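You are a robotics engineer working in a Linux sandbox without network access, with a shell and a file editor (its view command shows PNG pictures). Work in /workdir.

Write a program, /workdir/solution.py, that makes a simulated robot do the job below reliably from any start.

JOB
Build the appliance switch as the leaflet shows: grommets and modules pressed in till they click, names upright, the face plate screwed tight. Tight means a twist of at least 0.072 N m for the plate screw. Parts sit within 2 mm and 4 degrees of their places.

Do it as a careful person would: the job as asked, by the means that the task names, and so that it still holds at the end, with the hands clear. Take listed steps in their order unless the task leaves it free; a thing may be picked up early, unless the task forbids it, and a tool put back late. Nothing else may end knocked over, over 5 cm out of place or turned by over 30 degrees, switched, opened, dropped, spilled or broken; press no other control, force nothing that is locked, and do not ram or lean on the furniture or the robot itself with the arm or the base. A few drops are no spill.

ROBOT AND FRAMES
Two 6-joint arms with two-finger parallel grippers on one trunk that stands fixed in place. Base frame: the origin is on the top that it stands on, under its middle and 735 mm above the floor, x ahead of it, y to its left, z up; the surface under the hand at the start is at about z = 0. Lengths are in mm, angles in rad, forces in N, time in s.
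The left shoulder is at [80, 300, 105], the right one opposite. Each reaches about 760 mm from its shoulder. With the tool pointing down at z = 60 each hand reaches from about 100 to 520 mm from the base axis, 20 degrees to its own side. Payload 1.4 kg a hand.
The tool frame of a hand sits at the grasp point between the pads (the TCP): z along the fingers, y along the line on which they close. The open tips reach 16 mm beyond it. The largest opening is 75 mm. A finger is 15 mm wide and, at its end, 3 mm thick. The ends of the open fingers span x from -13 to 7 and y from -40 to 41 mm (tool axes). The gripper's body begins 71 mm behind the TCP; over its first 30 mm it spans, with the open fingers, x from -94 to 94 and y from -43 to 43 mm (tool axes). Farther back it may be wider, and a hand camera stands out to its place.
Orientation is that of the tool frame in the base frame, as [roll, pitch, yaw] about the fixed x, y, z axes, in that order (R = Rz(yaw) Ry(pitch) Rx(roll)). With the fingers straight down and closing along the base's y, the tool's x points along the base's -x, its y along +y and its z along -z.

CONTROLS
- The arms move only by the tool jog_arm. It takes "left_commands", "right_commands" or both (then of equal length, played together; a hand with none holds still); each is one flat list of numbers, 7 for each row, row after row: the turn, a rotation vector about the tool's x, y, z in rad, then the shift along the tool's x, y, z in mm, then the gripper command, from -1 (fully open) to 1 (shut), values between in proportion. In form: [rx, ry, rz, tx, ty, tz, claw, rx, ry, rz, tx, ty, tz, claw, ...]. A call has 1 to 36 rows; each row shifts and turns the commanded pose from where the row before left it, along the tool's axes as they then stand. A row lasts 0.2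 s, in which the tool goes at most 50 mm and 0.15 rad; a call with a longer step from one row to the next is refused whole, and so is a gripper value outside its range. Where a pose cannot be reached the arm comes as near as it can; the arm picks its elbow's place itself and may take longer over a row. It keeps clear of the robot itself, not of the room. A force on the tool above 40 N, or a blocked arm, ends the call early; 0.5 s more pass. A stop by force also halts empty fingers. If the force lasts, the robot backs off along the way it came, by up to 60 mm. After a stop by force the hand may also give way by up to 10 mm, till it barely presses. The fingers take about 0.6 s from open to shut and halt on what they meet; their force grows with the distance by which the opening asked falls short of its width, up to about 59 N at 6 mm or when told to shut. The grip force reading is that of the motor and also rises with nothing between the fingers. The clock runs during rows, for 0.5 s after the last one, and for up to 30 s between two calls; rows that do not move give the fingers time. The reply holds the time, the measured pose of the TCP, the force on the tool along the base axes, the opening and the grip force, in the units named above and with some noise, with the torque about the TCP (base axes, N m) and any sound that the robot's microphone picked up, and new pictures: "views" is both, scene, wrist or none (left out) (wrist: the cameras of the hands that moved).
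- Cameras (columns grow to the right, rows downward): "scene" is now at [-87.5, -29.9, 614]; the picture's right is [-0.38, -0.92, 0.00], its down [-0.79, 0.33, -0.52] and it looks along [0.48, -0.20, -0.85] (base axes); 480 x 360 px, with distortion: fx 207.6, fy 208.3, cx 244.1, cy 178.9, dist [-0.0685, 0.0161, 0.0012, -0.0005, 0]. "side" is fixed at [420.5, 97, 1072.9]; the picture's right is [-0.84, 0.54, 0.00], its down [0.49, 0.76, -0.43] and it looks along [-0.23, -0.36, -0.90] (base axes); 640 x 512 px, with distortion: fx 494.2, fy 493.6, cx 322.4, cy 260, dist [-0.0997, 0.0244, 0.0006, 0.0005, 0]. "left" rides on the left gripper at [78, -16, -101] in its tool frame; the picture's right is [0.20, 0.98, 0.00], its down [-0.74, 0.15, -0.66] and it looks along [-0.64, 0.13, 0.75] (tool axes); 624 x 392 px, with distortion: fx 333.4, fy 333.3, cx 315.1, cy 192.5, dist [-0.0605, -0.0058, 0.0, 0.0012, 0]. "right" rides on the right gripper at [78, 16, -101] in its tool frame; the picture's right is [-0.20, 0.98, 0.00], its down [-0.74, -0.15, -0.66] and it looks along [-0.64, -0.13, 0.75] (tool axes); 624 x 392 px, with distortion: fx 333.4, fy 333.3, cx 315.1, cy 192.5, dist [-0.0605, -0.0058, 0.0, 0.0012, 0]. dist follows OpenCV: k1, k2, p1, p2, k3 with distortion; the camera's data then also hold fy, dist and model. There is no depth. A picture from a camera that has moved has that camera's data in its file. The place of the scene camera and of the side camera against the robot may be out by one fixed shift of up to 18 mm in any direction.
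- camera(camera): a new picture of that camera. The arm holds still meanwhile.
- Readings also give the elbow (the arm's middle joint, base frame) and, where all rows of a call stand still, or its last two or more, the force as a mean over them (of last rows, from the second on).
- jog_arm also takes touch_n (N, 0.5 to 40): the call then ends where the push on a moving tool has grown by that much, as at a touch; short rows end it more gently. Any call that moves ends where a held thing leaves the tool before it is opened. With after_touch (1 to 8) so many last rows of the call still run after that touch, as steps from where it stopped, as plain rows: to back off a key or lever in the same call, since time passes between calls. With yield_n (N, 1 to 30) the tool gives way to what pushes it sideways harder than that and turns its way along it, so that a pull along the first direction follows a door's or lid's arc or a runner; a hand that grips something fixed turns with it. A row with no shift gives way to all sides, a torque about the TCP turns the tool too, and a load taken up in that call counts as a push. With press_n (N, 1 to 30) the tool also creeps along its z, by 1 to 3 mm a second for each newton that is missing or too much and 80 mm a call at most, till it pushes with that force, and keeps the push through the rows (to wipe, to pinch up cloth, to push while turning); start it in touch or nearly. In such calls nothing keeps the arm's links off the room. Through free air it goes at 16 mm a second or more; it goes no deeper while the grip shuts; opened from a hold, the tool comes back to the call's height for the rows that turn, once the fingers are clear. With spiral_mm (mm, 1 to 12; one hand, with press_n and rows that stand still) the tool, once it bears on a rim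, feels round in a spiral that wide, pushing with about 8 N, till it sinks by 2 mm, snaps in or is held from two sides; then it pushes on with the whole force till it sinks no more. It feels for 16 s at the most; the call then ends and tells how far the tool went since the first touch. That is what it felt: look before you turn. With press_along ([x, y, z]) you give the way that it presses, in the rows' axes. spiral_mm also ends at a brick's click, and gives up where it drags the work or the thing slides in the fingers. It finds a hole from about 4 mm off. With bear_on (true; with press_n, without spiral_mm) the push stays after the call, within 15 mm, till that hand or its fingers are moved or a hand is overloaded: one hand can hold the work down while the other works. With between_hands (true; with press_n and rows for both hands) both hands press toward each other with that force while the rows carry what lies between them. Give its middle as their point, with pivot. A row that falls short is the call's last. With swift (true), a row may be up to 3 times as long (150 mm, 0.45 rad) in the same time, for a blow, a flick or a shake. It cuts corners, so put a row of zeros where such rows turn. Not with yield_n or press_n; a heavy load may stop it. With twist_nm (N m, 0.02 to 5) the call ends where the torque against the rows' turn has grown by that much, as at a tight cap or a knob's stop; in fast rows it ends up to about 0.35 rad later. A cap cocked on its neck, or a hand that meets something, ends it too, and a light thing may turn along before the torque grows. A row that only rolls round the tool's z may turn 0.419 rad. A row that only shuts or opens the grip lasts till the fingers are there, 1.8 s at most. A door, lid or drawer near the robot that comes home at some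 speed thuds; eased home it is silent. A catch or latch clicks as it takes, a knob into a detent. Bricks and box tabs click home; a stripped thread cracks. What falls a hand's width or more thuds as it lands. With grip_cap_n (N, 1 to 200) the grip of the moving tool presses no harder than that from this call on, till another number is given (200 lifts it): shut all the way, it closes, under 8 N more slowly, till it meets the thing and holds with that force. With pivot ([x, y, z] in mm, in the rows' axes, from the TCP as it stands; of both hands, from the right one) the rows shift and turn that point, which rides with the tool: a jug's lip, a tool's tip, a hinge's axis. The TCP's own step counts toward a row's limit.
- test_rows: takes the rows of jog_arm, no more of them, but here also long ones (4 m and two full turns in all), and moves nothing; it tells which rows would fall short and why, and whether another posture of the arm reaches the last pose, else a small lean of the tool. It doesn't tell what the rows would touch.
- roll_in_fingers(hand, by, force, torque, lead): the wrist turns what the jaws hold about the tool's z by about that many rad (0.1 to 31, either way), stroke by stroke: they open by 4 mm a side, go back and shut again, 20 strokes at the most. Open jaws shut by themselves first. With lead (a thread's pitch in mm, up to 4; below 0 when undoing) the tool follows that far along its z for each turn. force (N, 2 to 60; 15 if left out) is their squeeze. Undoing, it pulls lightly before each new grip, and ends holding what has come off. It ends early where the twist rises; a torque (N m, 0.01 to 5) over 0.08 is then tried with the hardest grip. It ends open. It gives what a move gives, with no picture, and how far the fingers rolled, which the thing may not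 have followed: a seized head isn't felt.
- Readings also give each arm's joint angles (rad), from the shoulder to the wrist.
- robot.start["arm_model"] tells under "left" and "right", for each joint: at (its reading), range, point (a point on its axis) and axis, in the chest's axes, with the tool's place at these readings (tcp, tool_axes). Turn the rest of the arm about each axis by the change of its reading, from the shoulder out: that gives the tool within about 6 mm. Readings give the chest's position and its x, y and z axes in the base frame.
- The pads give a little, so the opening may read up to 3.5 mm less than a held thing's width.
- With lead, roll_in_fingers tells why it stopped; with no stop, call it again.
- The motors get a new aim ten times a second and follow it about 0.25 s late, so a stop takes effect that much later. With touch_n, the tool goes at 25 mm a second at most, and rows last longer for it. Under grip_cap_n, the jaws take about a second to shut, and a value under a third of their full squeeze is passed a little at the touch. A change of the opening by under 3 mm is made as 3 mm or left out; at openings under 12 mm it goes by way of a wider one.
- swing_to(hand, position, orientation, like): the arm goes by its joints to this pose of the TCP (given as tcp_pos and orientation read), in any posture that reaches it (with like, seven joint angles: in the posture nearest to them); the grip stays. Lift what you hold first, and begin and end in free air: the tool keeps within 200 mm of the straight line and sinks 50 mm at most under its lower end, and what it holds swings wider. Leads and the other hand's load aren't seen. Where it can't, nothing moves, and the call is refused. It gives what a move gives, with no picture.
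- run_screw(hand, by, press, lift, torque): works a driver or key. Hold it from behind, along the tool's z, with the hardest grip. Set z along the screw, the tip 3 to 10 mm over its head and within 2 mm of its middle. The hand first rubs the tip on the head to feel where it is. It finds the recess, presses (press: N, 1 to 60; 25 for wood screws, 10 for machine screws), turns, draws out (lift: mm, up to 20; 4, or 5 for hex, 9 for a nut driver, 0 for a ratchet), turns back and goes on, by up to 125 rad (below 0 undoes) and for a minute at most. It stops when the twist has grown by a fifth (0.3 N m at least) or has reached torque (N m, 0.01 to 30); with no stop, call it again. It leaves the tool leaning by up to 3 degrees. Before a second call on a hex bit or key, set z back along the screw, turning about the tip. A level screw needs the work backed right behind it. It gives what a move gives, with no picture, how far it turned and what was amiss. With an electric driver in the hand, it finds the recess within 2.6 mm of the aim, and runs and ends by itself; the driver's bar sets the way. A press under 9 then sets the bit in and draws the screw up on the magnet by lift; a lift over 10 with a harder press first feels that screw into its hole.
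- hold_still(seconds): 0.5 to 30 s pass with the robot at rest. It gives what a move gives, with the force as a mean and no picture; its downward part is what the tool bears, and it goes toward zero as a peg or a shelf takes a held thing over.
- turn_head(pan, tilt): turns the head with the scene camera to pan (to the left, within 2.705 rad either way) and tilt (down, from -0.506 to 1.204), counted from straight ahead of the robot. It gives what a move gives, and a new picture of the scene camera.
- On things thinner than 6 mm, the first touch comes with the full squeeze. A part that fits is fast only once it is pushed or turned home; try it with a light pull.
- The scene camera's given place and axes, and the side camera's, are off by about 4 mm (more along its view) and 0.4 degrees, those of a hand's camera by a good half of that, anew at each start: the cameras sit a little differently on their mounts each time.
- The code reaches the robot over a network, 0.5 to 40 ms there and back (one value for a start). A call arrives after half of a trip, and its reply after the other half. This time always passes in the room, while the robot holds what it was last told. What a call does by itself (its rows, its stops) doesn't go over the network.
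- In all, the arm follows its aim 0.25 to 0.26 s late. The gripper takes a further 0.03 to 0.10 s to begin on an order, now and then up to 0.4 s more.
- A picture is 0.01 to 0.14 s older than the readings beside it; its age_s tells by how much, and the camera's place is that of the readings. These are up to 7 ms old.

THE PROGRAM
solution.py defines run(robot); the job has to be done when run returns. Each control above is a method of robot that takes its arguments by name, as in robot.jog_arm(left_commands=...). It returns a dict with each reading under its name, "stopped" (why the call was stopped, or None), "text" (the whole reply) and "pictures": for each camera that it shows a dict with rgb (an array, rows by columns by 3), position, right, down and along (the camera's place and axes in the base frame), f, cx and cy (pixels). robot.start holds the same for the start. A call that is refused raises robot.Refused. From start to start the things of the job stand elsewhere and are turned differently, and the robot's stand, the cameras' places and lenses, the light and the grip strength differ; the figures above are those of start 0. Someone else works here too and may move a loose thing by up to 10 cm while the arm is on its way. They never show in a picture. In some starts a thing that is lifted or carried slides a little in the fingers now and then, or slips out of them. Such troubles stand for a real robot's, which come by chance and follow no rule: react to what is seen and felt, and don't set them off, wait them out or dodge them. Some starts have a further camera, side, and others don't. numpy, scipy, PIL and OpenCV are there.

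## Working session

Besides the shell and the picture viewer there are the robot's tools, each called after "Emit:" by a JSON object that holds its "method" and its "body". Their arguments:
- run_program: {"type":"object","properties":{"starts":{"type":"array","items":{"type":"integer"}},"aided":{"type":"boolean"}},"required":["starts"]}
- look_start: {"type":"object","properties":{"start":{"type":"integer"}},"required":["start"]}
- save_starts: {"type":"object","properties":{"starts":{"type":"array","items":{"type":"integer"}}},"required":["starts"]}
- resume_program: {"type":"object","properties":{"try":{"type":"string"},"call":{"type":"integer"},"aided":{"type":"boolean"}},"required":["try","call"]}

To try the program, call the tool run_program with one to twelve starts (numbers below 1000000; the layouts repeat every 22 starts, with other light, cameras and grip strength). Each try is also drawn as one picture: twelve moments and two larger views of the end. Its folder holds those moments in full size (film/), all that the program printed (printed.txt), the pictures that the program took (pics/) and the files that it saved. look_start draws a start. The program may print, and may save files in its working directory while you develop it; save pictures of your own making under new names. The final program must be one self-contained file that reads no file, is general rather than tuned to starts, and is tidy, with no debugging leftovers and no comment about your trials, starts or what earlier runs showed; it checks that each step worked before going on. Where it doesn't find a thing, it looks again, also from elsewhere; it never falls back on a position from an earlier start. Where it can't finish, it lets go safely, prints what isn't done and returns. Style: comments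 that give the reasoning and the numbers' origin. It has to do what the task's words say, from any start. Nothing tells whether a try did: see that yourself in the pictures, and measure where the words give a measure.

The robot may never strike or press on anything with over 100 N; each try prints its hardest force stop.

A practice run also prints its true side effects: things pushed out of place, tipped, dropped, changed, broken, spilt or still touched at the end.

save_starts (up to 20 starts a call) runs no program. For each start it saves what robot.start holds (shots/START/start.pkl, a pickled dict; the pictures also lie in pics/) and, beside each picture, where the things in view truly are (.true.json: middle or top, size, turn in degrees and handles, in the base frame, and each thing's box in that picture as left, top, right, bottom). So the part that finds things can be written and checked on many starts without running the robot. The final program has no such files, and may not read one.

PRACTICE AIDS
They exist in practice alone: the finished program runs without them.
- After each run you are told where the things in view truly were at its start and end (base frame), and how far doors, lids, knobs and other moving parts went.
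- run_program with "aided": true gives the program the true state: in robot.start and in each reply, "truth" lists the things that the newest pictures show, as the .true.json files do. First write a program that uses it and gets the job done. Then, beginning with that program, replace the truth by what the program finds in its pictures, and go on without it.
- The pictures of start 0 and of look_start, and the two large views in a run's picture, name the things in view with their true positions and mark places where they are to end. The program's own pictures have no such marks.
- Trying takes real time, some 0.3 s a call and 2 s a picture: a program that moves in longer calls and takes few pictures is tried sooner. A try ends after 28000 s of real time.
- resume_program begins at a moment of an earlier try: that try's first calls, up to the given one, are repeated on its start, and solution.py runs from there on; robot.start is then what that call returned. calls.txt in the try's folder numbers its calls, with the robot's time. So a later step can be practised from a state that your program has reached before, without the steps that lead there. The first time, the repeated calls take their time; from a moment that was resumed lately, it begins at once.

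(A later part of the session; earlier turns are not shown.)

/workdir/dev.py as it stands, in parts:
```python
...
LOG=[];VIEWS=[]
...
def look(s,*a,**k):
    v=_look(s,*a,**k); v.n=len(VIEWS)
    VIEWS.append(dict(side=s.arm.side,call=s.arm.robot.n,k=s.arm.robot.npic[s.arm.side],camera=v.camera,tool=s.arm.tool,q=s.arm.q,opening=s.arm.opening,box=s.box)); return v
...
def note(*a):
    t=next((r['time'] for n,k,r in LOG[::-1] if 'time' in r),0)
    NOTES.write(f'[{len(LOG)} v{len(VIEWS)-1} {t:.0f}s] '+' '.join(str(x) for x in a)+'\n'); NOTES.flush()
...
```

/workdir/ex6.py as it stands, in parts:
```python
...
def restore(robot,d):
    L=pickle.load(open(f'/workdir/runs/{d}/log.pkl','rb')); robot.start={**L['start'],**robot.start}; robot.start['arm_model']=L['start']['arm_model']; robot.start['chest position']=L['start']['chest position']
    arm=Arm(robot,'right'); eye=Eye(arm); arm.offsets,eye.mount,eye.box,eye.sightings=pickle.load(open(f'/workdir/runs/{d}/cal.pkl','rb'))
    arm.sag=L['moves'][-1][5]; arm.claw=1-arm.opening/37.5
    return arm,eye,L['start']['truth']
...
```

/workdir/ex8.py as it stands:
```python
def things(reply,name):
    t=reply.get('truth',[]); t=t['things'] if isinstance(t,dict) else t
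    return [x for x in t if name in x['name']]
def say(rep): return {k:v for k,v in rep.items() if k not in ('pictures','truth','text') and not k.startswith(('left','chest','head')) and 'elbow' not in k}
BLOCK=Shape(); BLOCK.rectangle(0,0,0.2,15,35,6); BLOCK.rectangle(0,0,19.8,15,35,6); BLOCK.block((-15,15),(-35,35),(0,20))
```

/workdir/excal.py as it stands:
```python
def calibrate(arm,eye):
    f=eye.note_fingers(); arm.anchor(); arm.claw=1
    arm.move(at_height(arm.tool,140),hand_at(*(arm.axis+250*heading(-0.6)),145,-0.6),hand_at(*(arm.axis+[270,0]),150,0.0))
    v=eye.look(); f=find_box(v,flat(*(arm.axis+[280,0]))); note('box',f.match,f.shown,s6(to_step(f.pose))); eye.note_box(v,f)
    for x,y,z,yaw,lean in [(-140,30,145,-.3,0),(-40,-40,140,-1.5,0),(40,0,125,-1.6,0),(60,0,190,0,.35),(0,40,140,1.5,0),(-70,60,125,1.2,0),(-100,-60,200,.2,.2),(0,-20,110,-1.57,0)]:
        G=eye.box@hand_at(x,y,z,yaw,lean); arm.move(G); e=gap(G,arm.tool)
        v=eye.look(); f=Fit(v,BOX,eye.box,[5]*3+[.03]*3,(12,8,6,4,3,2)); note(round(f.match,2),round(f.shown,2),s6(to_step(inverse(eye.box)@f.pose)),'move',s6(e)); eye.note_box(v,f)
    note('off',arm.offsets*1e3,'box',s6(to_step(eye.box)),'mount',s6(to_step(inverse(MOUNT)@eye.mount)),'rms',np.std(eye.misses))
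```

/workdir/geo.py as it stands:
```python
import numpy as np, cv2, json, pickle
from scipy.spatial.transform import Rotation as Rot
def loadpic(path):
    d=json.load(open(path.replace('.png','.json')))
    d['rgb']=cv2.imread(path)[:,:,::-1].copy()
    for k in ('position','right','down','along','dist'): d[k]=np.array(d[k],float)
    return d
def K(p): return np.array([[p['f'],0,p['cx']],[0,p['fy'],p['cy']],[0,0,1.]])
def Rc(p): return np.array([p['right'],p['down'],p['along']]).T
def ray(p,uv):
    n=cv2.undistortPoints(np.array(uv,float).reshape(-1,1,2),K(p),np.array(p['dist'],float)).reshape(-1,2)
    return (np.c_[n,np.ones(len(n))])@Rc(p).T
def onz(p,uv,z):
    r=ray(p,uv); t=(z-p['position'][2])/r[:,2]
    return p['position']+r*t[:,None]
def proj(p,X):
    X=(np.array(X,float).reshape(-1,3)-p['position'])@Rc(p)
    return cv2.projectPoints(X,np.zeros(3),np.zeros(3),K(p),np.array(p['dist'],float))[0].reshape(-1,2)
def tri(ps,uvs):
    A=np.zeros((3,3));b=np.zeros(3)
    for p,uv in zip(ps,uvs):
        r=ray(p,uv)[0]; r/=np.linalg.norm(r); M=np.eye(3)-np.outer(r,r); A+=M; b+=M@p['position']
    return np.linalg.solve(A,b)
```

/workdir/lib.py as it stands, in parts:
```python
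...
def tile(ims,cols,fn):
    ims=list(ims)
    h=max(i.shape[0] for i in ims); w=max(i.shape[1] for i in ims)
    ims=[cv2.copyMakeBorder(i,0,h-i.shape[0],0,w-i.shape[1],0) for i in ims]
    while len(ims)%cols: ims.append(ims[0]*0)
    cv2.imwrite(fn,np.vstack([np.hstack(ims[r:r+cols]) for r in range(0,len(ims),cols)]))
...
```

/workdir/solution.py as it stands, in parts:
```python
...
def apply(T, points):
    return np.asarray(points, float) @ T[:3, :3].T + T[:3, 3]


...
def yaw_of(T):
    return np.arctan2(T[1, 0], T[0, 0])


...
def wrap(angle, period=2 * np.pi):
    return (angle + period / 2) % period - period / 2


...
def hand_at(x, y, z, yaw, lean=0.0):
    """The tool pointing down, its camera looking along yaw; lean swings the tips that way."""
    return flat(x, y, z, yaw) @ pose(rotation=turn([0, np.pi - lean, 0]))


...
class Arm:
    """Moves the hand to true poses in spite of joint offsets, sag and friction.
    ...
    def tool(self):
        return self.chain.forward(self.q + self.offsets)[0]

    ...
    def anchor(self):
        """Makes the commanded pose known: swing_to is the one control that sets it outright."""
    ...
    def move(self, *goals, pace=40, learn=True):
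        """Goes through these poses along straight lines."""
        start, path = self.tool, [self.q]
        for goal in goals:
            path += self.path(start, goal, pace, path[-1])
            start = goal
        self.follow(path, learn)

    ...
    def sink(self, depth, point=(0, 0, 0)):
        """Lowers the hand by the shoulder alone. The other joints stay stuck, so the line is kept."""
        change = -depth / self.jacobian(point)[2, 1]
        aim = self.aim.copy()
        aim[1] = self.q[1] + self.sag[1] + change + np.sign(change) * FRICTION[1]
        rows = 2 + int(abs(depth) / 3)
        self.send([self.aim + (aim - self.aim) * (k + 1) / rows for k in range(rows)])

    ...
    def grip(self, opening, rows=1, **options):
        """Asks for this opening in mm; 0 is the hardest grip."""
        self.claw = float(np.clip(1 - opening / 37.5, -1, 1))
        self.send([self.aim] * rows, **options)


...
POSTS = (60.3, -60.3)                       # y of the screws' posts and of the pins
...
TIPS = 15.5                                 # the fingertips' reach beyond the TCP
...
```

```bash
cd /workdir; cat runs/021_start2/notes.txt | cut -c1-330 | sed 's/np.float64//g'
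```

```text
[12 v0 967s] 0 12 [0.6 0.  0.1] (8.0, 16.1) 0.10/9 0.06/12 0.10/13 0.09/11 0.10/11 0.07/12 8.0 [([354.0, -355.0, 63.0], 110.0)] 165.0 
[24 v1 990s] 1 12 [ 0.6 -1.7 -0.1] (8.3, 12.9) 0.09/6 0.06/14 0.07/15 0.05/17 0.08/14 0.10/9 8.3 [([354.0, -355.0, 63.0], -53.0)] 163.0 
[35 v2 1014s] 2 12 [ 0.9  0.1 -0.2] (8.0, 8.4) 0.07/8 0.05/6 0.11/10 0.06/13 0.06/10 0.08/8 7.8 [([354.0, -355.0, 63.0], 148.0)] 159.0 
[38 v2 1024s]   regrip (7.7, 22.8)
[48 v3 1039s] 3 12 [ 0.7 -0.8  0.5] (8.1, 16.0) 0.10/10 0.04/13 0.06/9 0.08/9 0.08/12 0.09/7 7.8 [([354.0, -355.0, 62.0], -17.0)] 165.0 
[51 v3 1049s]   regrip (7.8, 25.3)
[53 v3 1051s]   regrip (7.8, 25.3)
[63 v4 1067s] 4 12 [ 1.  -0.3  0.3] (8.3, 14.4) 0.06/16 0.09/13 0.07/17 -0.12/9 0.09/13 0.13/13 7.8 [([354.0, -355.0, 62.0], -79.0)] 62.0 
[74 v5 1090s] 5 12 [ 1.6 -0.2  1. ] (7.8, 12.7) 0.06/12 0.11/16 0.08/15 0.07/12 0.06/16 0.09/13 7.8 [([354.0, -355.0, 62.0], -80.0)] 1.0 
[78 v5 1101s]   regrip (7.7, 43.4)
[88 v6 1116s] 6 20 [ 1. -0.  2.] (8.1, 15.9) 0.14/13 0.11/13 0.02/13 0.10/16 0.08/15 0.06/19 8.1 [([354.0, -355.0, 62.0], -81.0)] 1.0 
[99 v7 1140s] 7 30 [ 0.3 -0.   0.8] (7.6, 37.3) 0.17/20 0.16/27 0.12/19 0.14/24 0.18/27 0.11/24 7.7 [([354.0, -355.0, 62.0], -95.0)] 14.0 
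[110 v8 1162s] 8 45 [ 1.2 -0.6  1.4] (7.7, 46.0) 0.17/25 0.14/27 0.14/23 0.20/30 0.10/18 0.15/16 7.7 [([354.0, -355.0, 62.0], -100.0)] 5.0 
[121 v9 1186s] 9 200 [ 0.5 -1.   0.9] (7.3, 58.4) 0.18/32 0.10/15 0.15/21 0.19/30 0.06/20 0.18/21 7.3 [([354.0, -355.0, 62.0], -107.0)] 7.0 
```

```bash
cd /workdir && tail -1 runs/021_start2/calls.txt; grep -n "106[67]" runs/021_start2/calls.txt | tail -2; cat > ex9.py <<'E'
def run(robot):
    arm,eye,truth=restore(robot,'014_start2'); arm.sag=pickle.load(open('/workdir/runs/020_start2/log.pkl','rb'))['moves'][-1][5]; arm.claw=1-17/37.5; arm.anchor()
    H=apply(eye.box,[0.5,POSTS[1]+.3,68]); 
    at=lambda yaw,up:hand_at(*H[:2],H[2]+TIPS+up,yaw)
    def tq(): return f"{arm.reply['right_torque'][2]:.2f}/{(arm.aim-arm.q)[5]*1e3:.0f}"
    _s=Arm.send
    def stroke(end,up,twist,pace):
        y0=wrap(yaw_of(arm.tool)+np.pi); Arm.send=lambda s,a,**k:_s(s,a,twist_nm=twist)
        try: arm.move(at(end,up),learn=False,pace=pace); r='free'
        except Failed as e: r=str(e)[20:150]
        Arm.send=_s
        return f'twist {twist} pace {pace} went {y0-wrap(yaw_of(arm.tool)+np.pi):.2f} {tq()} {r}'
    for tw in (.04,.06,.08):
        arm.move(at(1.2,12)); arm.move(at(1.,12),learn=False); note('air',stroke(-1.2,12,tw,40))
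    for cap,tw,pace in ((12,.08,20),(200,.08,20),(200,.12,20),(200,.16,20),(200,.22,20),(200,.3,20)):
        arm.move(at(1.2,2.3)); arm.move(at(1.,2.3)); arm.sink(arm.tool[2,3]-at(0,.6)[2,3]); arm.grip(0,grip_cap_n=cap); g=arm.reply['right_grip_force']
        s=stroke(-1.2,.6,tw,pace); arm.grip(17); eye.look(); t=things(LOG[-1][2],'plate screw'); t=[x['yaw'] for x in t if x['centre'][2]>40]
        note(g,s,t,arm.heard)
E
cat src/*.py excal.py ex6.py ex8.py ex9.py dev.py > solution.py
```

```text
665 1185.7 s camera
606:606 1066.6 s jog_arm
607:607 1066.6 s camera
```

Emit:
{"method": "resume_program", "body": {"try": "021_start2", "call": 607, "aided": true}}

```text
start 2: the program ran to its end; ended at 1225 s after 52 calls; force stops 0; side effects: none; picture: runs/022_start2/film.png
truly, at the start (base frame, mm): grid yoke middle [231.0, -61.0, 22.0], turned -95.0 degrees; grid yoke middle [309.0, -68.0, 22.0], turned -95.0 degrees; face plate middle [435.0, -80.0, 22.0], turned -95.0 degrees; cable grommet middle [355.0, -454.0, 8.0], turned -118.0 degrees; cable grommet middle [367.0, -529.0, 8.0], turned -89.0 degrees; oven switch module middle [299.0, -499.0, 17.0], turned -99.0 degrees; hob switch module middle [178.0, -482.0, 17.0], turned -104.0 degrees; hood switch module middle [368.0, -639.0, 17.0], turned -69.0 degrees; boiling tap switch module middle [192.0, -431.0, 17.0], turned -118.0 degrees; fridge switch module middle [193.0, -596.0, 17.0], turned -104.0 degrees; freezer switch module middle [259.0, -594.0, 17.0], turned -90.0 degrees; dishwasher switch module middle [237.0, -515.0, 17.0], turned -95.0 degrees; wine cooler switch module middle [297.0, -453.0, 17.0], turned -85.0 degrees; leg socket middle [356.0, 243.0,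 28.0], turned -90.0 degrees; levelling foot middle [465.0, 243.0, 21.0], turned -90.0 degrees; socket block middle [310.0, 243.0, 9.0], turned -90.0 degrees
truly, at the end (base frame, mm): grid yoke middle [387.0, -295.0, 52.0], turned -90.0 degrees; grid yoke middle [323.0, -294.0, 52.0], turned -90.0 degrees; face plate middle [356.0, -294.0, 64.0], turned -90.0 degrees; oven switch module middle [387.0, -254.0, 56.0], turned -90.0 degrees; hob switch module middle [387.0, -281.0, 56.0], turned -90.0 degrees; hood switch module middle [387.0, -308.0, 56.0], turned -90.0 degrees; boiling tap switch module middle [387.0, -335.0, 56.0], turned -90.0 degrees; fridge switch module middle [323.0, -254.0, 56.0], turned -91.0 degrees; freezer switch module middle [323.0, -281.0, 56.0], turned -91.0 degrees; dishwasher switch module middle [323.0, -308.0, 56.0], turned -91.0 degrees; wine cooler switch module middle [323.0, -335.0, 56.0], turned -90.0 degrees; plate screw middle [354.0, -355.0, 62.0], turned -98.0 degrees; plate screw middle [488.0, -492.0, 21.0], turned -84.0 degrees; switch back box middle [355.0, -295.0, 31.0], turned -90.0 degrees; leg socket middle [356.0, 243.0, 28.0], turned -90.0 degrees; levelling foot middle [465.0, 243.0, 21.0], turned -90.0 degrees
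```

```bash
cd /workdir; cat runs/022_start2/notes.txt | cut -c1-330 | sed 's/np.float64//g'
```

```text
[4 v-1 1084s] air twist 0.04 pace 40 went 2.20 0.05/7 free
[7 v-1 1098s] air twist 0.06 pace 40 went 2.20 0.05/9 free
[10 v-1 1113s] air twist 0.08 pace 40 went 2.20 -0.01/8 free
[17 v0 1138s] 13.6 twist 0.08 pace 20 went 2.19 0.06/7 free [-79.0] 
[24 v1 1155s] 57.5 twist 0.08 pace 20 went 0.67 -0.01/0  stopped in row 14 (right hand): the torque grew by the amount asked; the commanded pose is now the measured one [-94.0] 
[31 v2 1165s] 57.7 twist 0.12 pace 20 went 0.28 0.03/0  stopped in row 9 (right hand): the held thing left the tool; the commanded pose is now the measured one [-94.0] 
[38 v3 1183s] 58.2 twist 0.16 pace 20 went 2.19 0.17/17 free [-96.0] 
[45 v4 1205s] 57.9 twist 0.22 pace 20 went 2.18 0.10/19 free [-97.0] 
[52 v5 1225s] 58.0 twist 0.3 pace 20 went 2.19 0.10/13 free [-98.0] 
```

```bash
cd /workdir
python3 - <<'E'
from lib import *
rs=[];dm=[];ims=[]
for s in range(22):
    th={}
    for f in glob.glob(f'shots/{s}/pics/*.true.json'):
        for t in json.load(open(f))['things']: th[(t['name'],tuple(t['centre']))]=t
    P=[(k[0],np.array(k[1][:2]),t['yaw']) for k,t in th.items() if ('module' in k[0] or 'grom' in k[0])]
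    r=[np.linalg.norm(p-[60,-300]) for n,p,y in P]; b=[np.degrees(np.arctan2(p[1]+300,p[0]-60)) for n,p,y in P]
    d=min(np.linalg.norm(a[1]-c[1]) for a,c in itertools.combinations(P,2))
    print(s,len(P),'r',round(min(r)),round(max(r)),'bearing',round(min(b)),round(max(b)),'gap',round(d),[(k[0][:5],k[1][:2],t['yaw']) for k,t in th.items() if 'yoke' in k[0] or 'face' in k[0]].__repr__().replace('.0','').replace("'",''))
    ims.append(cv2.resize(cv2.imread(f'shots/{s}/pics/000_scene.png')[20:230,160:400],None,fx=1.25,fy=1.25,interpolation=cv2.INTER_CUBIC))
tile(ims,6,'v/a.png')
E
```

```text
0 10 r 131 407 bearing -66 -22 gap 52 [(grid , (147, -56), -100), (grid , (224, -70), -100), (face , (349, -92), -100)]
1 10 r 201 460 bearing -79 -26 gap 53 [(grid , (234, -94), -91), (grid , (312, -96), -91), (face , (439, -99), -91)]
2 10 r 186 458 bearing -66 -28 gap 46 [(grid , (231, -61), -95), (grid , (309, -68), -95), (face , (435, -80), -95)]
3 10 r 169 444 bearing -67 -28 gap 51 [(grid , (191, -59), -93), (grid , (269, -62), -93), (face , (396, -68), -93)]
4 10 r 175 480 bearing -64 -25 gap 50 [(grid , (157, -119), -82), (grid , (234, -109), -82), (face , (360, -91), -82)]
5 10 r 167 480 bearing -67 -26 gap 58 [(grid , (165, -57), -98), (grid , (242, -69), -98), (face , (368, -87), -98)]
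6 10 r 115 415 bearing -74 -25 gap 46 [(grid , (171, -64), -93), (grid , (249, -69), -93), (face , (375, -76), -93)]
7 10 r 143 443 bearing -61 -25 gap 49 [(grid , (178, -97), -87), (grid , (255, -92), -87), (face , (382, -85), -87)]
8 10 r 118 470 bearing -75 -26 gap 51 [(grid , (214, -59), -98), (grid , (291, -69), -98), (face , (417, -86), -98)]
9 10 r 120 419 bearing -67 -23 gap 56 [(grid , (187, -91), -85), (grid , (265, -85), -85), (face , (392, -75), -85)]
10 10 r 173 467 bearing -66 -25 gap 72 [(grid , (169, -83), -87), (grid , (247, -79), -87), (face , (374, -73), -87)]
11 10 r 207 443 bearing -67 -27 gap 62 [(grid , (187, -98), -90), (grid , (265, -99), -90), (face , (392, -100), -90)]
12 10 r 156 449 bearing -74 -26 gap 46 [(grid , (228, -92), -89), (grid , (306, -90), -89), (face , (433, -87), -89)]
13 10 r 143 430 bearing -69 -29 gap 52 [(grid , (162, -90), -87), (grid , (240, -86), -87), (face , (366, -81), -87)]
14 10 r 116 423 bearing -75 -16 gap 53 [(grid , (105, -62), -98), (grid , (182, -73), -98), (face , (308, -92), -98)]
15 10 r 155 425 bearing -79 -24 gap 56 [(grid , (111, -110), -84), (grid , (188, -102), -84), (face , (315, -89), -84)]
16 10 r 161 443 bearing -62 -25 gap 47 [(grid , (179, -84), -92), (grid , (257, -87), -92), (face , (384, -91), -92)]
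17 10 r 141 463 bearing -72 -26 gap 51 [(grid , (152, -59), -100), (grid , (229, -72), -100), (face , (354, -93), -100)]
18 10 r 113 461 bearing -68 -26 gap 46 [(grid , (191, -99), -91), (grid , (269, -100), -91), (face , (396, -102), -91)]
19 10 r 133 451 bearing -67 -25 gap 67 [(grid , (182, -102), -90), (grid , (260, -102), -90), (face , (387, -103), -90)]
20 10 r 131 427 bearing -74 -22 gap 57 [(grid , (175, -88), -90), (grid , (253, -89), -90), (face , (380, -90), -90)]
21 10 r 147 455 bearing -63 -22 gap 49 [(grid , (128, -94), -87), (grid , (206, -90), -87), (face , (333, -83), -87)]
```

View /workdir/v/a.png

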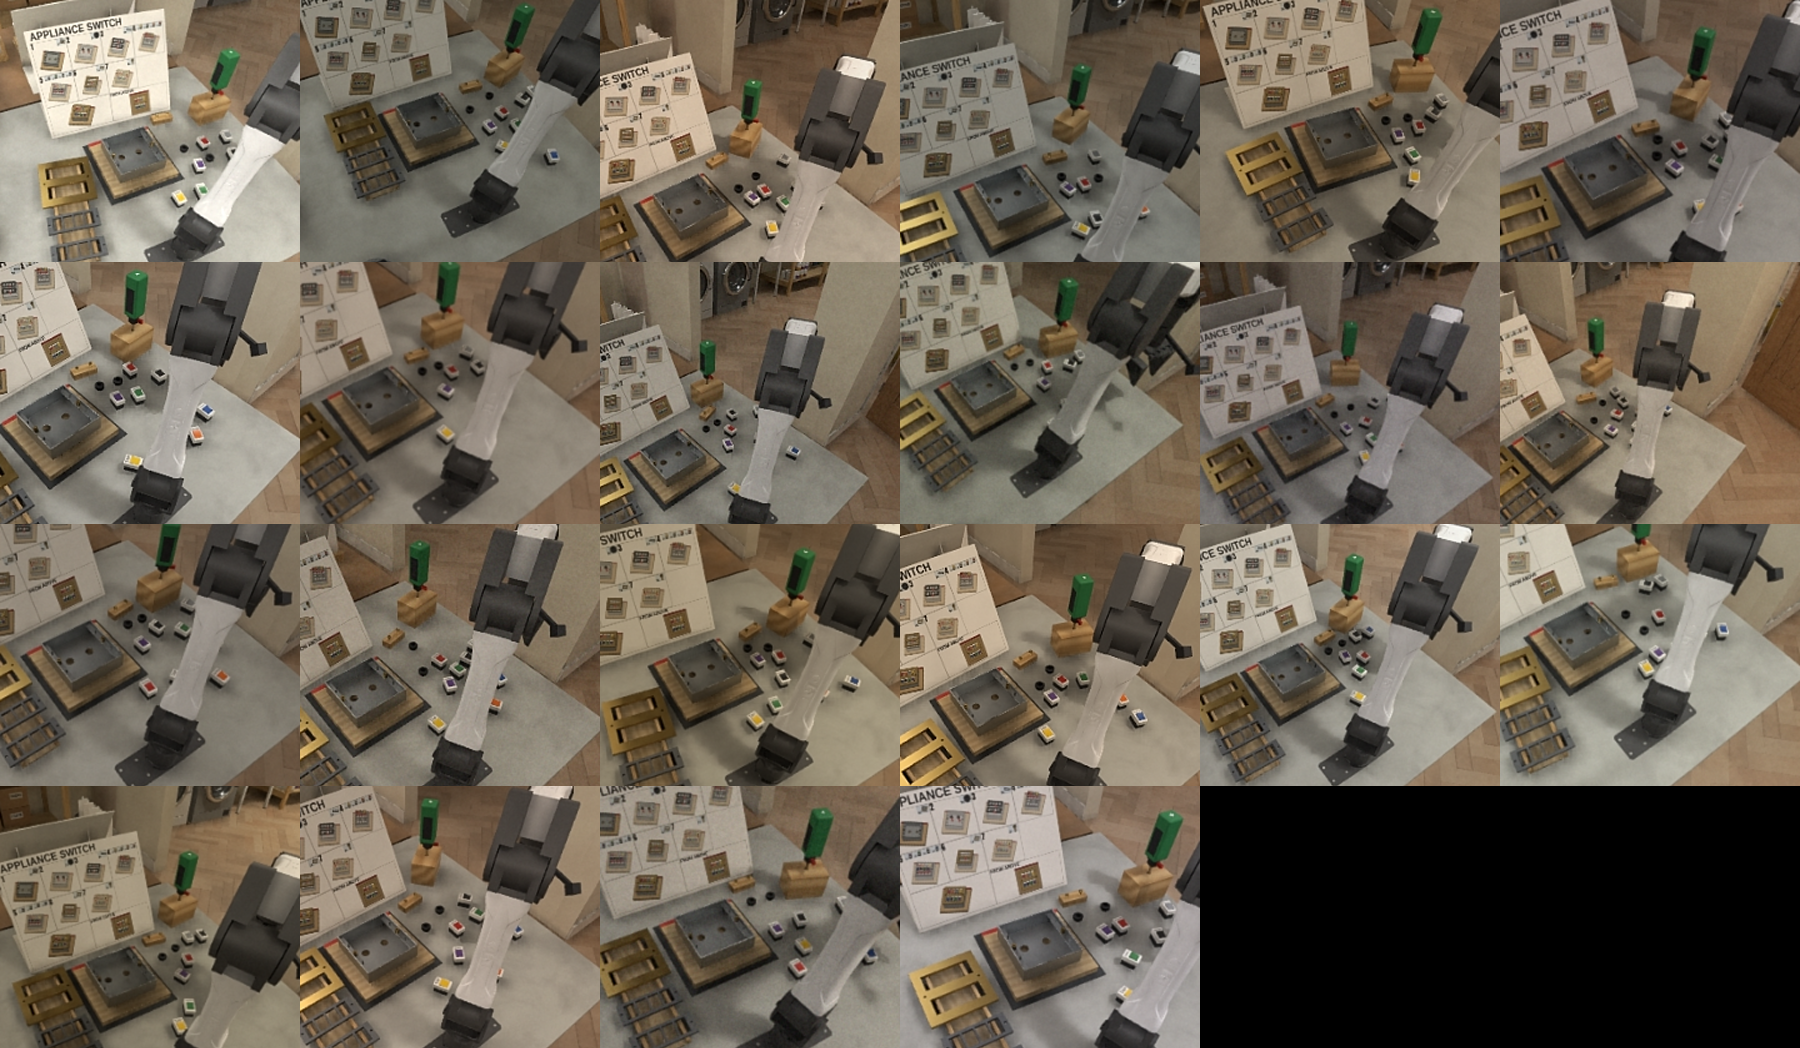

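```bash
cd /workdir; ls; wc -l src/*.py *.py; cat src/a_geometry.py src/b_arm.py
```

```text
D1.pkl
an1.py
an2.py
an3.py
an4.py
an5.py
an6.py
an7.py
an8.py
ba0.py
boxfit.py
cal0.pkl
crop.py
dev.py
ex1.py
ex2.py
ex3.py
ex4.py
ex5.py
ex6.py
ex7.py
ex8.py
ex9.py
ex_lib.py
excal.py
geo.py
held.pkl
kin.py
lib.py
mont.py
pics
runs
sh.py
shots
solution.py
src
start0
summ.py
t1.py
t2.py
t3.py
t4.py
t5.py
t6.py
v
vis0.py
    87 src/a_geometry.py
   233 src/b_arm.py
   206 src/c_vision.py
   125 src/d_shapes.py
   102 src/e_eye.py
    21 an1.py
    25 an2.py
    60 an3.py
    21 an4.py
    11 an5.py
    15 an6.py
    33 an7.py
    17 an8.py
    18 ba0.py
    58 boxfit.py
    16 crop.py
    37 dev.py
    17 ex1.py
    49 ex2.py
    13 ex3.py
    26 ex4.py
    24 ex5.py
    71 ex6.py
     7 ex7.py
     5 ex8.py
    18 ex9.py
    35 ex_lib.py
     8 excal.py
    23 geo.py
    28 kin.py
    61 lib.py
    11 mont.py
     4 sh.py
   892 solution.py
     6 summ.py
    16 t1.py
    24 t2.py
    39 t3.py
    21 t4.py
    14 t5.py
    24 t6.py
    95 vis0.py
  2616 total
"""Builds the appliance switch with the right arm, guided by that arm's hand camera."""
import itertools

import cv2
import numpy as np
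from scipy import ndimage, optimize
from scipy.spatial.transform import Rotation


class Failed(Exception):
    """A step that did not work; the message says what was seen or felt."""


# ---------------------------------------------------------------------------------------------
# Poses: 4 x 4 matrices, in mm and rad
# ---------------------------------------------------------------------------------------------

def turn(vector):
    return cv2.Rodrigues(np.asarray(vector, float))[0]


def pose(position=(0, 0, 0), rotation=None):
    T = np.eye(4)
    T[:3, 3] = position
    if rotation is not None:
        T[:3, :3] = rotation
    return T


def flat(x=0, y=0, z=0, yaw=0):
    return pose((x, y, z), turn([0, 0, yaw]))


def inverse(T):
    return pose(-T[:3, :3].T @ T[:3, 3], T[:3, :3].T)


def apply(T, points):
    return np.asarray(points, float) @ T[:3, :3].T + T[:3, 3]


def from_step(step):
    """The pose for six numbers: a shift and a rotation vector."""
    return pose(step[:3], turn(step[3:]))


def to_step(T):
    return np.r_[T[:3, 3], Rotation.from_matrix(T[:3, :3]).as_rotvec()]


def gap(goal, now):
    """The shift and the turn, in base axes, that lead from one pose to another."""
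    return np.r_[goal[:3, 3] - now[:3, 3], to_step(goal @ inverse(now))[3:]]


def moved(T, x=0, y=0, z=0):
    return pose((x, y, z)) @ T


def at_height(T, z):
    return moved(T, z=z - T[2, 3])


def yaw_of(T):
    return np.arctan2(T[1, 0], T[0, 0])


def tilt_of(T):
    return np.arccos(np.clip(T[2, 2], -1, 1))


def wrap(angle, period=2 * np.pi):
    return (angle + period / 2) % period - period / 2


def heading(angle):
    return np.array([np.cos(angle), np.sin(angle)])


def apart(A, B):
    """The distance of two poses, seen from above."""
    return np.linalg.norm(A[:2, 3] - B[:2, 3])


def hand_at(x, y, z, yaw, lean=0.0):
    """The tool pointing down, its camera looking along yaw; lean swings the tips that way."""
    return flat(x, y, z, yaw) @ pose(rotation=turn([0, np.pi - lean, 0]))


# ---------------------------------------------------------------------------------------------
# The arm
# ---------------------------------------------------------------------------------------------

JOINTS = [0, 1, 3, 4, 5, 6]                                 # the third of the seven never moves
STIFFNESS = np.array([80, 80, 80, 10, 10, 10]) * 1e3        # N mm/rad: force read over lag read
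FRICTION = np.array([5, 10, 11, 11, 7, 6]) * 1e-3           # rad by which a moving joint trails


class Chain:
    """The arm's kinematics, from robot.start["arm_model"]."""

    def __init__(self, start, side):
        model, chest = start["arm_model"][side], np.array(start["chest position"])
        self.rest = np.array(model["at"])[JOINTS]
        self.limits = np.array(model["range"])[JOINTS]
        self.points = np.array(model["point"])[JOINTS] + chest
        axes = np.array(model["axis"])[JOINTS]
        self.axes = axes / np.linalg.norm(axes, axis=1, keepdims=True)
        self.tool = pose(model["tcp"] + chest,
                         Rotation.from_matrix(np.transpose(model["tool_axes"])).as_matrix())

    def forward(self, q):
        """The tool's pose and its Jacobian."""
        R, t, axes, points = np.eye(3), np.zeros(3), [], []
        for axis, point, angle in zip(self.axes, self.points, q - self.rest):
            axes.append(R @ axis)
            points.append(R @ point + t)
            R = R @ turn(axis * angle)
            t = points[-1] - R @ point
        T = pose(t, R) @ self.tool
        return T, np.vstack([np.cross(axes, T[:3, 3] - points).T, np.transpose(axes)])

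    def solve(self, goal, q):
        """The joint angles near q that give this pose, or None."""
        for _ in range(40):
            T, J = self.forward(q)
            step = np.linalg.lstsq(J, gap(goal, T), rcond=None)[0]
            if abs(step).max() < 1e-5:
                return q
            q = q + step * min(1, 0.3 / abs(step).max())
        return None


class Arm:
    """Moves the hand to true poses in spite of joint offsets, sag and friction.

    A joint comes to rest short of its aim by sag + friction in the way it last went. The sag is
    tracked from move to move and both are added to the aim. Since rows are steps from the last
    commanded pose, that pose is kept here as well.
    """

    def __init__(self, robot, side):
        self.robot, self.side = robot, side
        self.chain = Chain(robot.start, side)
        self.axis = self.chain.points[0, :2]        # where the arm's first joint stands
        self.offsets = np.zeros(6)                  # true joint angle minus reading
        self.sag = np.zeros(6)
        self.claw = -1.0
        self.heard = ""
        self.read(robot.start)
        self.aim = self.q.copy()

    def read(self, reply):
        """Takes in a reply. Joint and pose readings are merged, each weighed by its noise."""
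        self.reply = reply
        q = np.array(reply[self.side + "_joint angles"])[JOINTS]
        told = pose(reply[self.side + "_tcp_pos"],
                    Rotation.from_euler("xyz", reply[self.side + "_orientation"]).as_matrix())
        T, J = self.chain.forward(q)
        weight = 1 / np.array([0.15] * 3 + [1.5e-3] * 3)
        rows = np.vstack([J * weight[:, None], np.eye(6) / 0.7e-3])
        self.q = q + np.linalg.lstsq(rows, np.r_[gap(told, T) * weight, np.zeros(6)], rcond=None)[0]
        self.opening = reply[self.side + "_opening"]
        self.heard += str(reply.get("heard", ""))

    @property
    def tool(self):
        return self.chain.forward(self.q + self.offsets)[0]

    def joints_for(self, goal, near=None, margin=0.02):
        """The readings at which the hand truly has this pose, or None if it is out of reach."""
        if near is None:
            # The posture at the start, swung toward the goal and rolled to its yaw.
            bearing = np.arctan2(*(goal[:2, 3] - self.axis)[::-1])
            near = np.r_[bearing, self.chain.rest[1:5], wrap(bearing - yaw_of(goal) + np.pi)]
        q = self.chain.solve(goal, near + self.offsets)
        if q is None:
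            return None
        q = q - self.offsets
        low, high = self.chain.limits.T
        return q if ((q > low + margin) & (q < high - margin)).all() else None

    def leaned(self, goal):
        """The pose with the tips swung outward as far as the wrist's range makes necessary."""
        out = goal[:2, 3] - self.axis
        hinge = np.array([out[1], -out[0], 0]) / np.linalg.norm(out)
        for lean in np.arange(0, 0.9, 0.03):
            T = pose(goal[:3, 3], turn(lean * hinge) @ goal[:3, :3])
            if self.joints_for(T, margin=0.05) is not None:
                return T
        raise Failed("a pose is out of reach")

    def send(self, aims, **options):
        """Plays a list of joint aims, one to a row."""
        for first in range(0, len(aims), 36):
            rows, last = [], self.chain.forward(self.aim)[0]
            for self.aim in aims[first:first + 36]:
                T = self.chain.forward(self.aim)[0]
                step = to_step(inverse(last) @ T)
                rows += [*step[3:], *step[:3], self.claw]
                last = T
            rows = {self.side + "_commands": [float(value) for value in rows]}
            self.read(self.robot.jog_arm(**rows, **options))
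            if self.reply["stopped"] or any("out of reach" in key for key in self.reply):
                self.aim = self.q.copy()
                raise Failed(f"the arm was stopped: {self.reply['stopped'] or 'out of reach'}")

    def anchor(self):
        """Makes the commanded pose known: swing_to is the one control that sets it outright."""
        self.aim = self.q + self.sag
        T = self.chain.forward(self.aim)[0]
        self.read(self.robot.swing_to(
            hand=self.side, position=T[:3, 3].tolist(),
            orientation=Rotation.from_matrix(T[:3, :3]).as_euler("xyz").tolist(),
            like=self.reply[self.side + "_joint angles"]))

    def path(self, start, goal, pace, q):
        """Joint angles along a straight line, eased at both ends, at most pace mm to a row."""
        step = gap(goal, start)
        rows = max(np.linalg.norm(step[:3]) / pace, np.linalg.norm(step[3:]) / min(0.13, pace / 200))
        rows = int(np.ceil(rows * np.pi / 2)) + 1
        path = []
        for share in (1 - np.cos(np.arange(1, rows + 1) * np.pi / rows)) / 2:
            q = self.joints_for(pose(start[:3, 3] + share * step[:3],
                                     turn(share * step[3:]) @ start[:3, :3]), q)
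            if q is None:
                raise Failed("a pose on the way is out of reach")
            path.append(q)
        return path

    def move(self, *goals, pace=40, learn=True):
        """Goes through these poses along straight lines."""
        start, path = self.tool, [self.q]
        for goal in goals:
            path += self.path(start, goal, pace, path[-1])
            start = goal
        self.follow(path, learn)

    def arc(self, start, end):
        """Joint angles from one posture to another, eased at both ends."""
        rows = int(np.ceil(max(abs(end - start) / [0.08, 0.06, 0.06, 0.1, 0.1, 0.1]) * np.pi / 2)) + 1
        return [start + (end - start) * (1 - np.cos(k * np.pi / rows)) / 2 for k in range(1, rows + 1)]

    def follow(self, path, learn=True):
        lag, aims, ways = self.aim - self.q - self.sag, [], np.zeros(6)
        for before, q in zip(path, path[1:]):
            # A joint that turns about first has to be led through its friction; one that hardly
            # moves keeps its lag, as breaking it loose would only scatter it.
            share = np.clip(abs(q - before) / 0.004, 0, 1)
            lag = lag + share * (np.sign(q - before) * FRICTION * 0.8 - lag)
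            ways = ways + share * (np.sign(q - before) - ways)
            aims.append(q + self.sag + np.clip(lag, -1.5 * FRICTION, 1.5 * FRICTION))
        self.send(aims)
        if learn:
            self.sag += 0.3 * abs(ways) * (self.aim - self.q - self.sag - ways * FRICTION)

    def shake(self, q, used=True):
        """Brings the joints in use to q by a dying shake, which frees them from their friction."""
        aim = np.where(used, q + self.sag, self.aim)
        swing = FRICTION * [1, 1, -1, 1, 1, 1] * used       # the elbow against shoulder and wrist
        self.send([aim + swing * size * (-1) ** k for k, size in enumerate(np.linspace(2.8, 0.9, 10))]
                  + [aim])
        self.sag += 0.6 * (self.aim - self.q - self.sag) * used

    def jacobian(self, point):
        """For a point that rides with the tool."""
        T, J = self.chain.forward(self.q + self.offsets)
        J[:3] += np.cross(J[3:].T, T[:3, :3] @ point).T
        return J

    def settle(self, goal, point=(0, 0, 0), within=0.45, above=0.0, tries=7, afresh=True):
        """Brings a point of the tool to where the goal pose has it, within so many mm.

        With above, it stops that much higher, on the arc on which sink() then comes to the goal.
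        """
        allowed = np.array([within, within, 2 * within, 0.015, 0.015, 0.008])
        target = self.joints_for(goal, self.q)
        if target is None:
            raise Failed("a pose is out of reach")
        if afresh:
            self.shake(target + np.eye(6)[1] * above / self.jacobian(point)[2, 1])
        for _ in range(tries):
            J = self.jacobian(point)
            if above:
                J = J - np.outer(J[:, 1], J[2]) / J[2, 1]
            J = J / allowed[:, None]
            error = J @ (target - self.q)
            if abs(error).max() < 1:
                return True
            # Each joint that is shaken comes to rest some 1.5 mrad off: use those that leave least.
            options = []
            for used in map(np.array, itertools.product((False, True), repeat=6)):
                if used.any() and not (above and used[1]):
                    change = np.zeros(6)
                    change[used] = np.linalg.lstsq(J[:, used], error, rcond=None)[0]
                    left = np.sum((error - J @ change) ** 2) + np.sum((1.2e-3 * J[:, used]) ** 2)
                    options.append((left + 0.01 * used.sum() + np.sum((change / 0.03) ** 2), change, used))
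            _, change, used = min(options, key=lambda option: option[0])
            self.shake(self.q + change, used)
        return False

    def sink(self, depth, point=(0, 0, 0)):
        """Lowers the hand by the shoulder alone. The other joints stay stuck, so the line is kept."""
        change = -depth / self.jacobian(point)[2, 1]
        aim = self.aim.copy()
        aim[1] = self.q[1] + self.sag[1] + change + np.sign(change) * FRICTION[1]
        rows = 2 + int(abs(depth) / 3)
        self.send([self.aim + (aim - self.aim) * (k + 1) / rows for k in range(rows)])

    def lag_for(self, force, point=(0, 0, 0)):
        """How far the aims must lie beyond the joints for this force at a point of the tool."""
        return self.jacobian(point)[:3].T @ force / STIFFNESS

    def ramp(self, aim, rows):
        self.send([self.aim + (aim - self.aim) * (k + 1) / rows for k in range(rows)])

    def grip(self, opening, rows=1, **options):
        """Asks for this opening in mm; 0 is the hardest grip."""
        self.claw = float(np.clip(1 - opening / 37.5, -1, 1))
        self.send([self.aim] * rows, **options)
```

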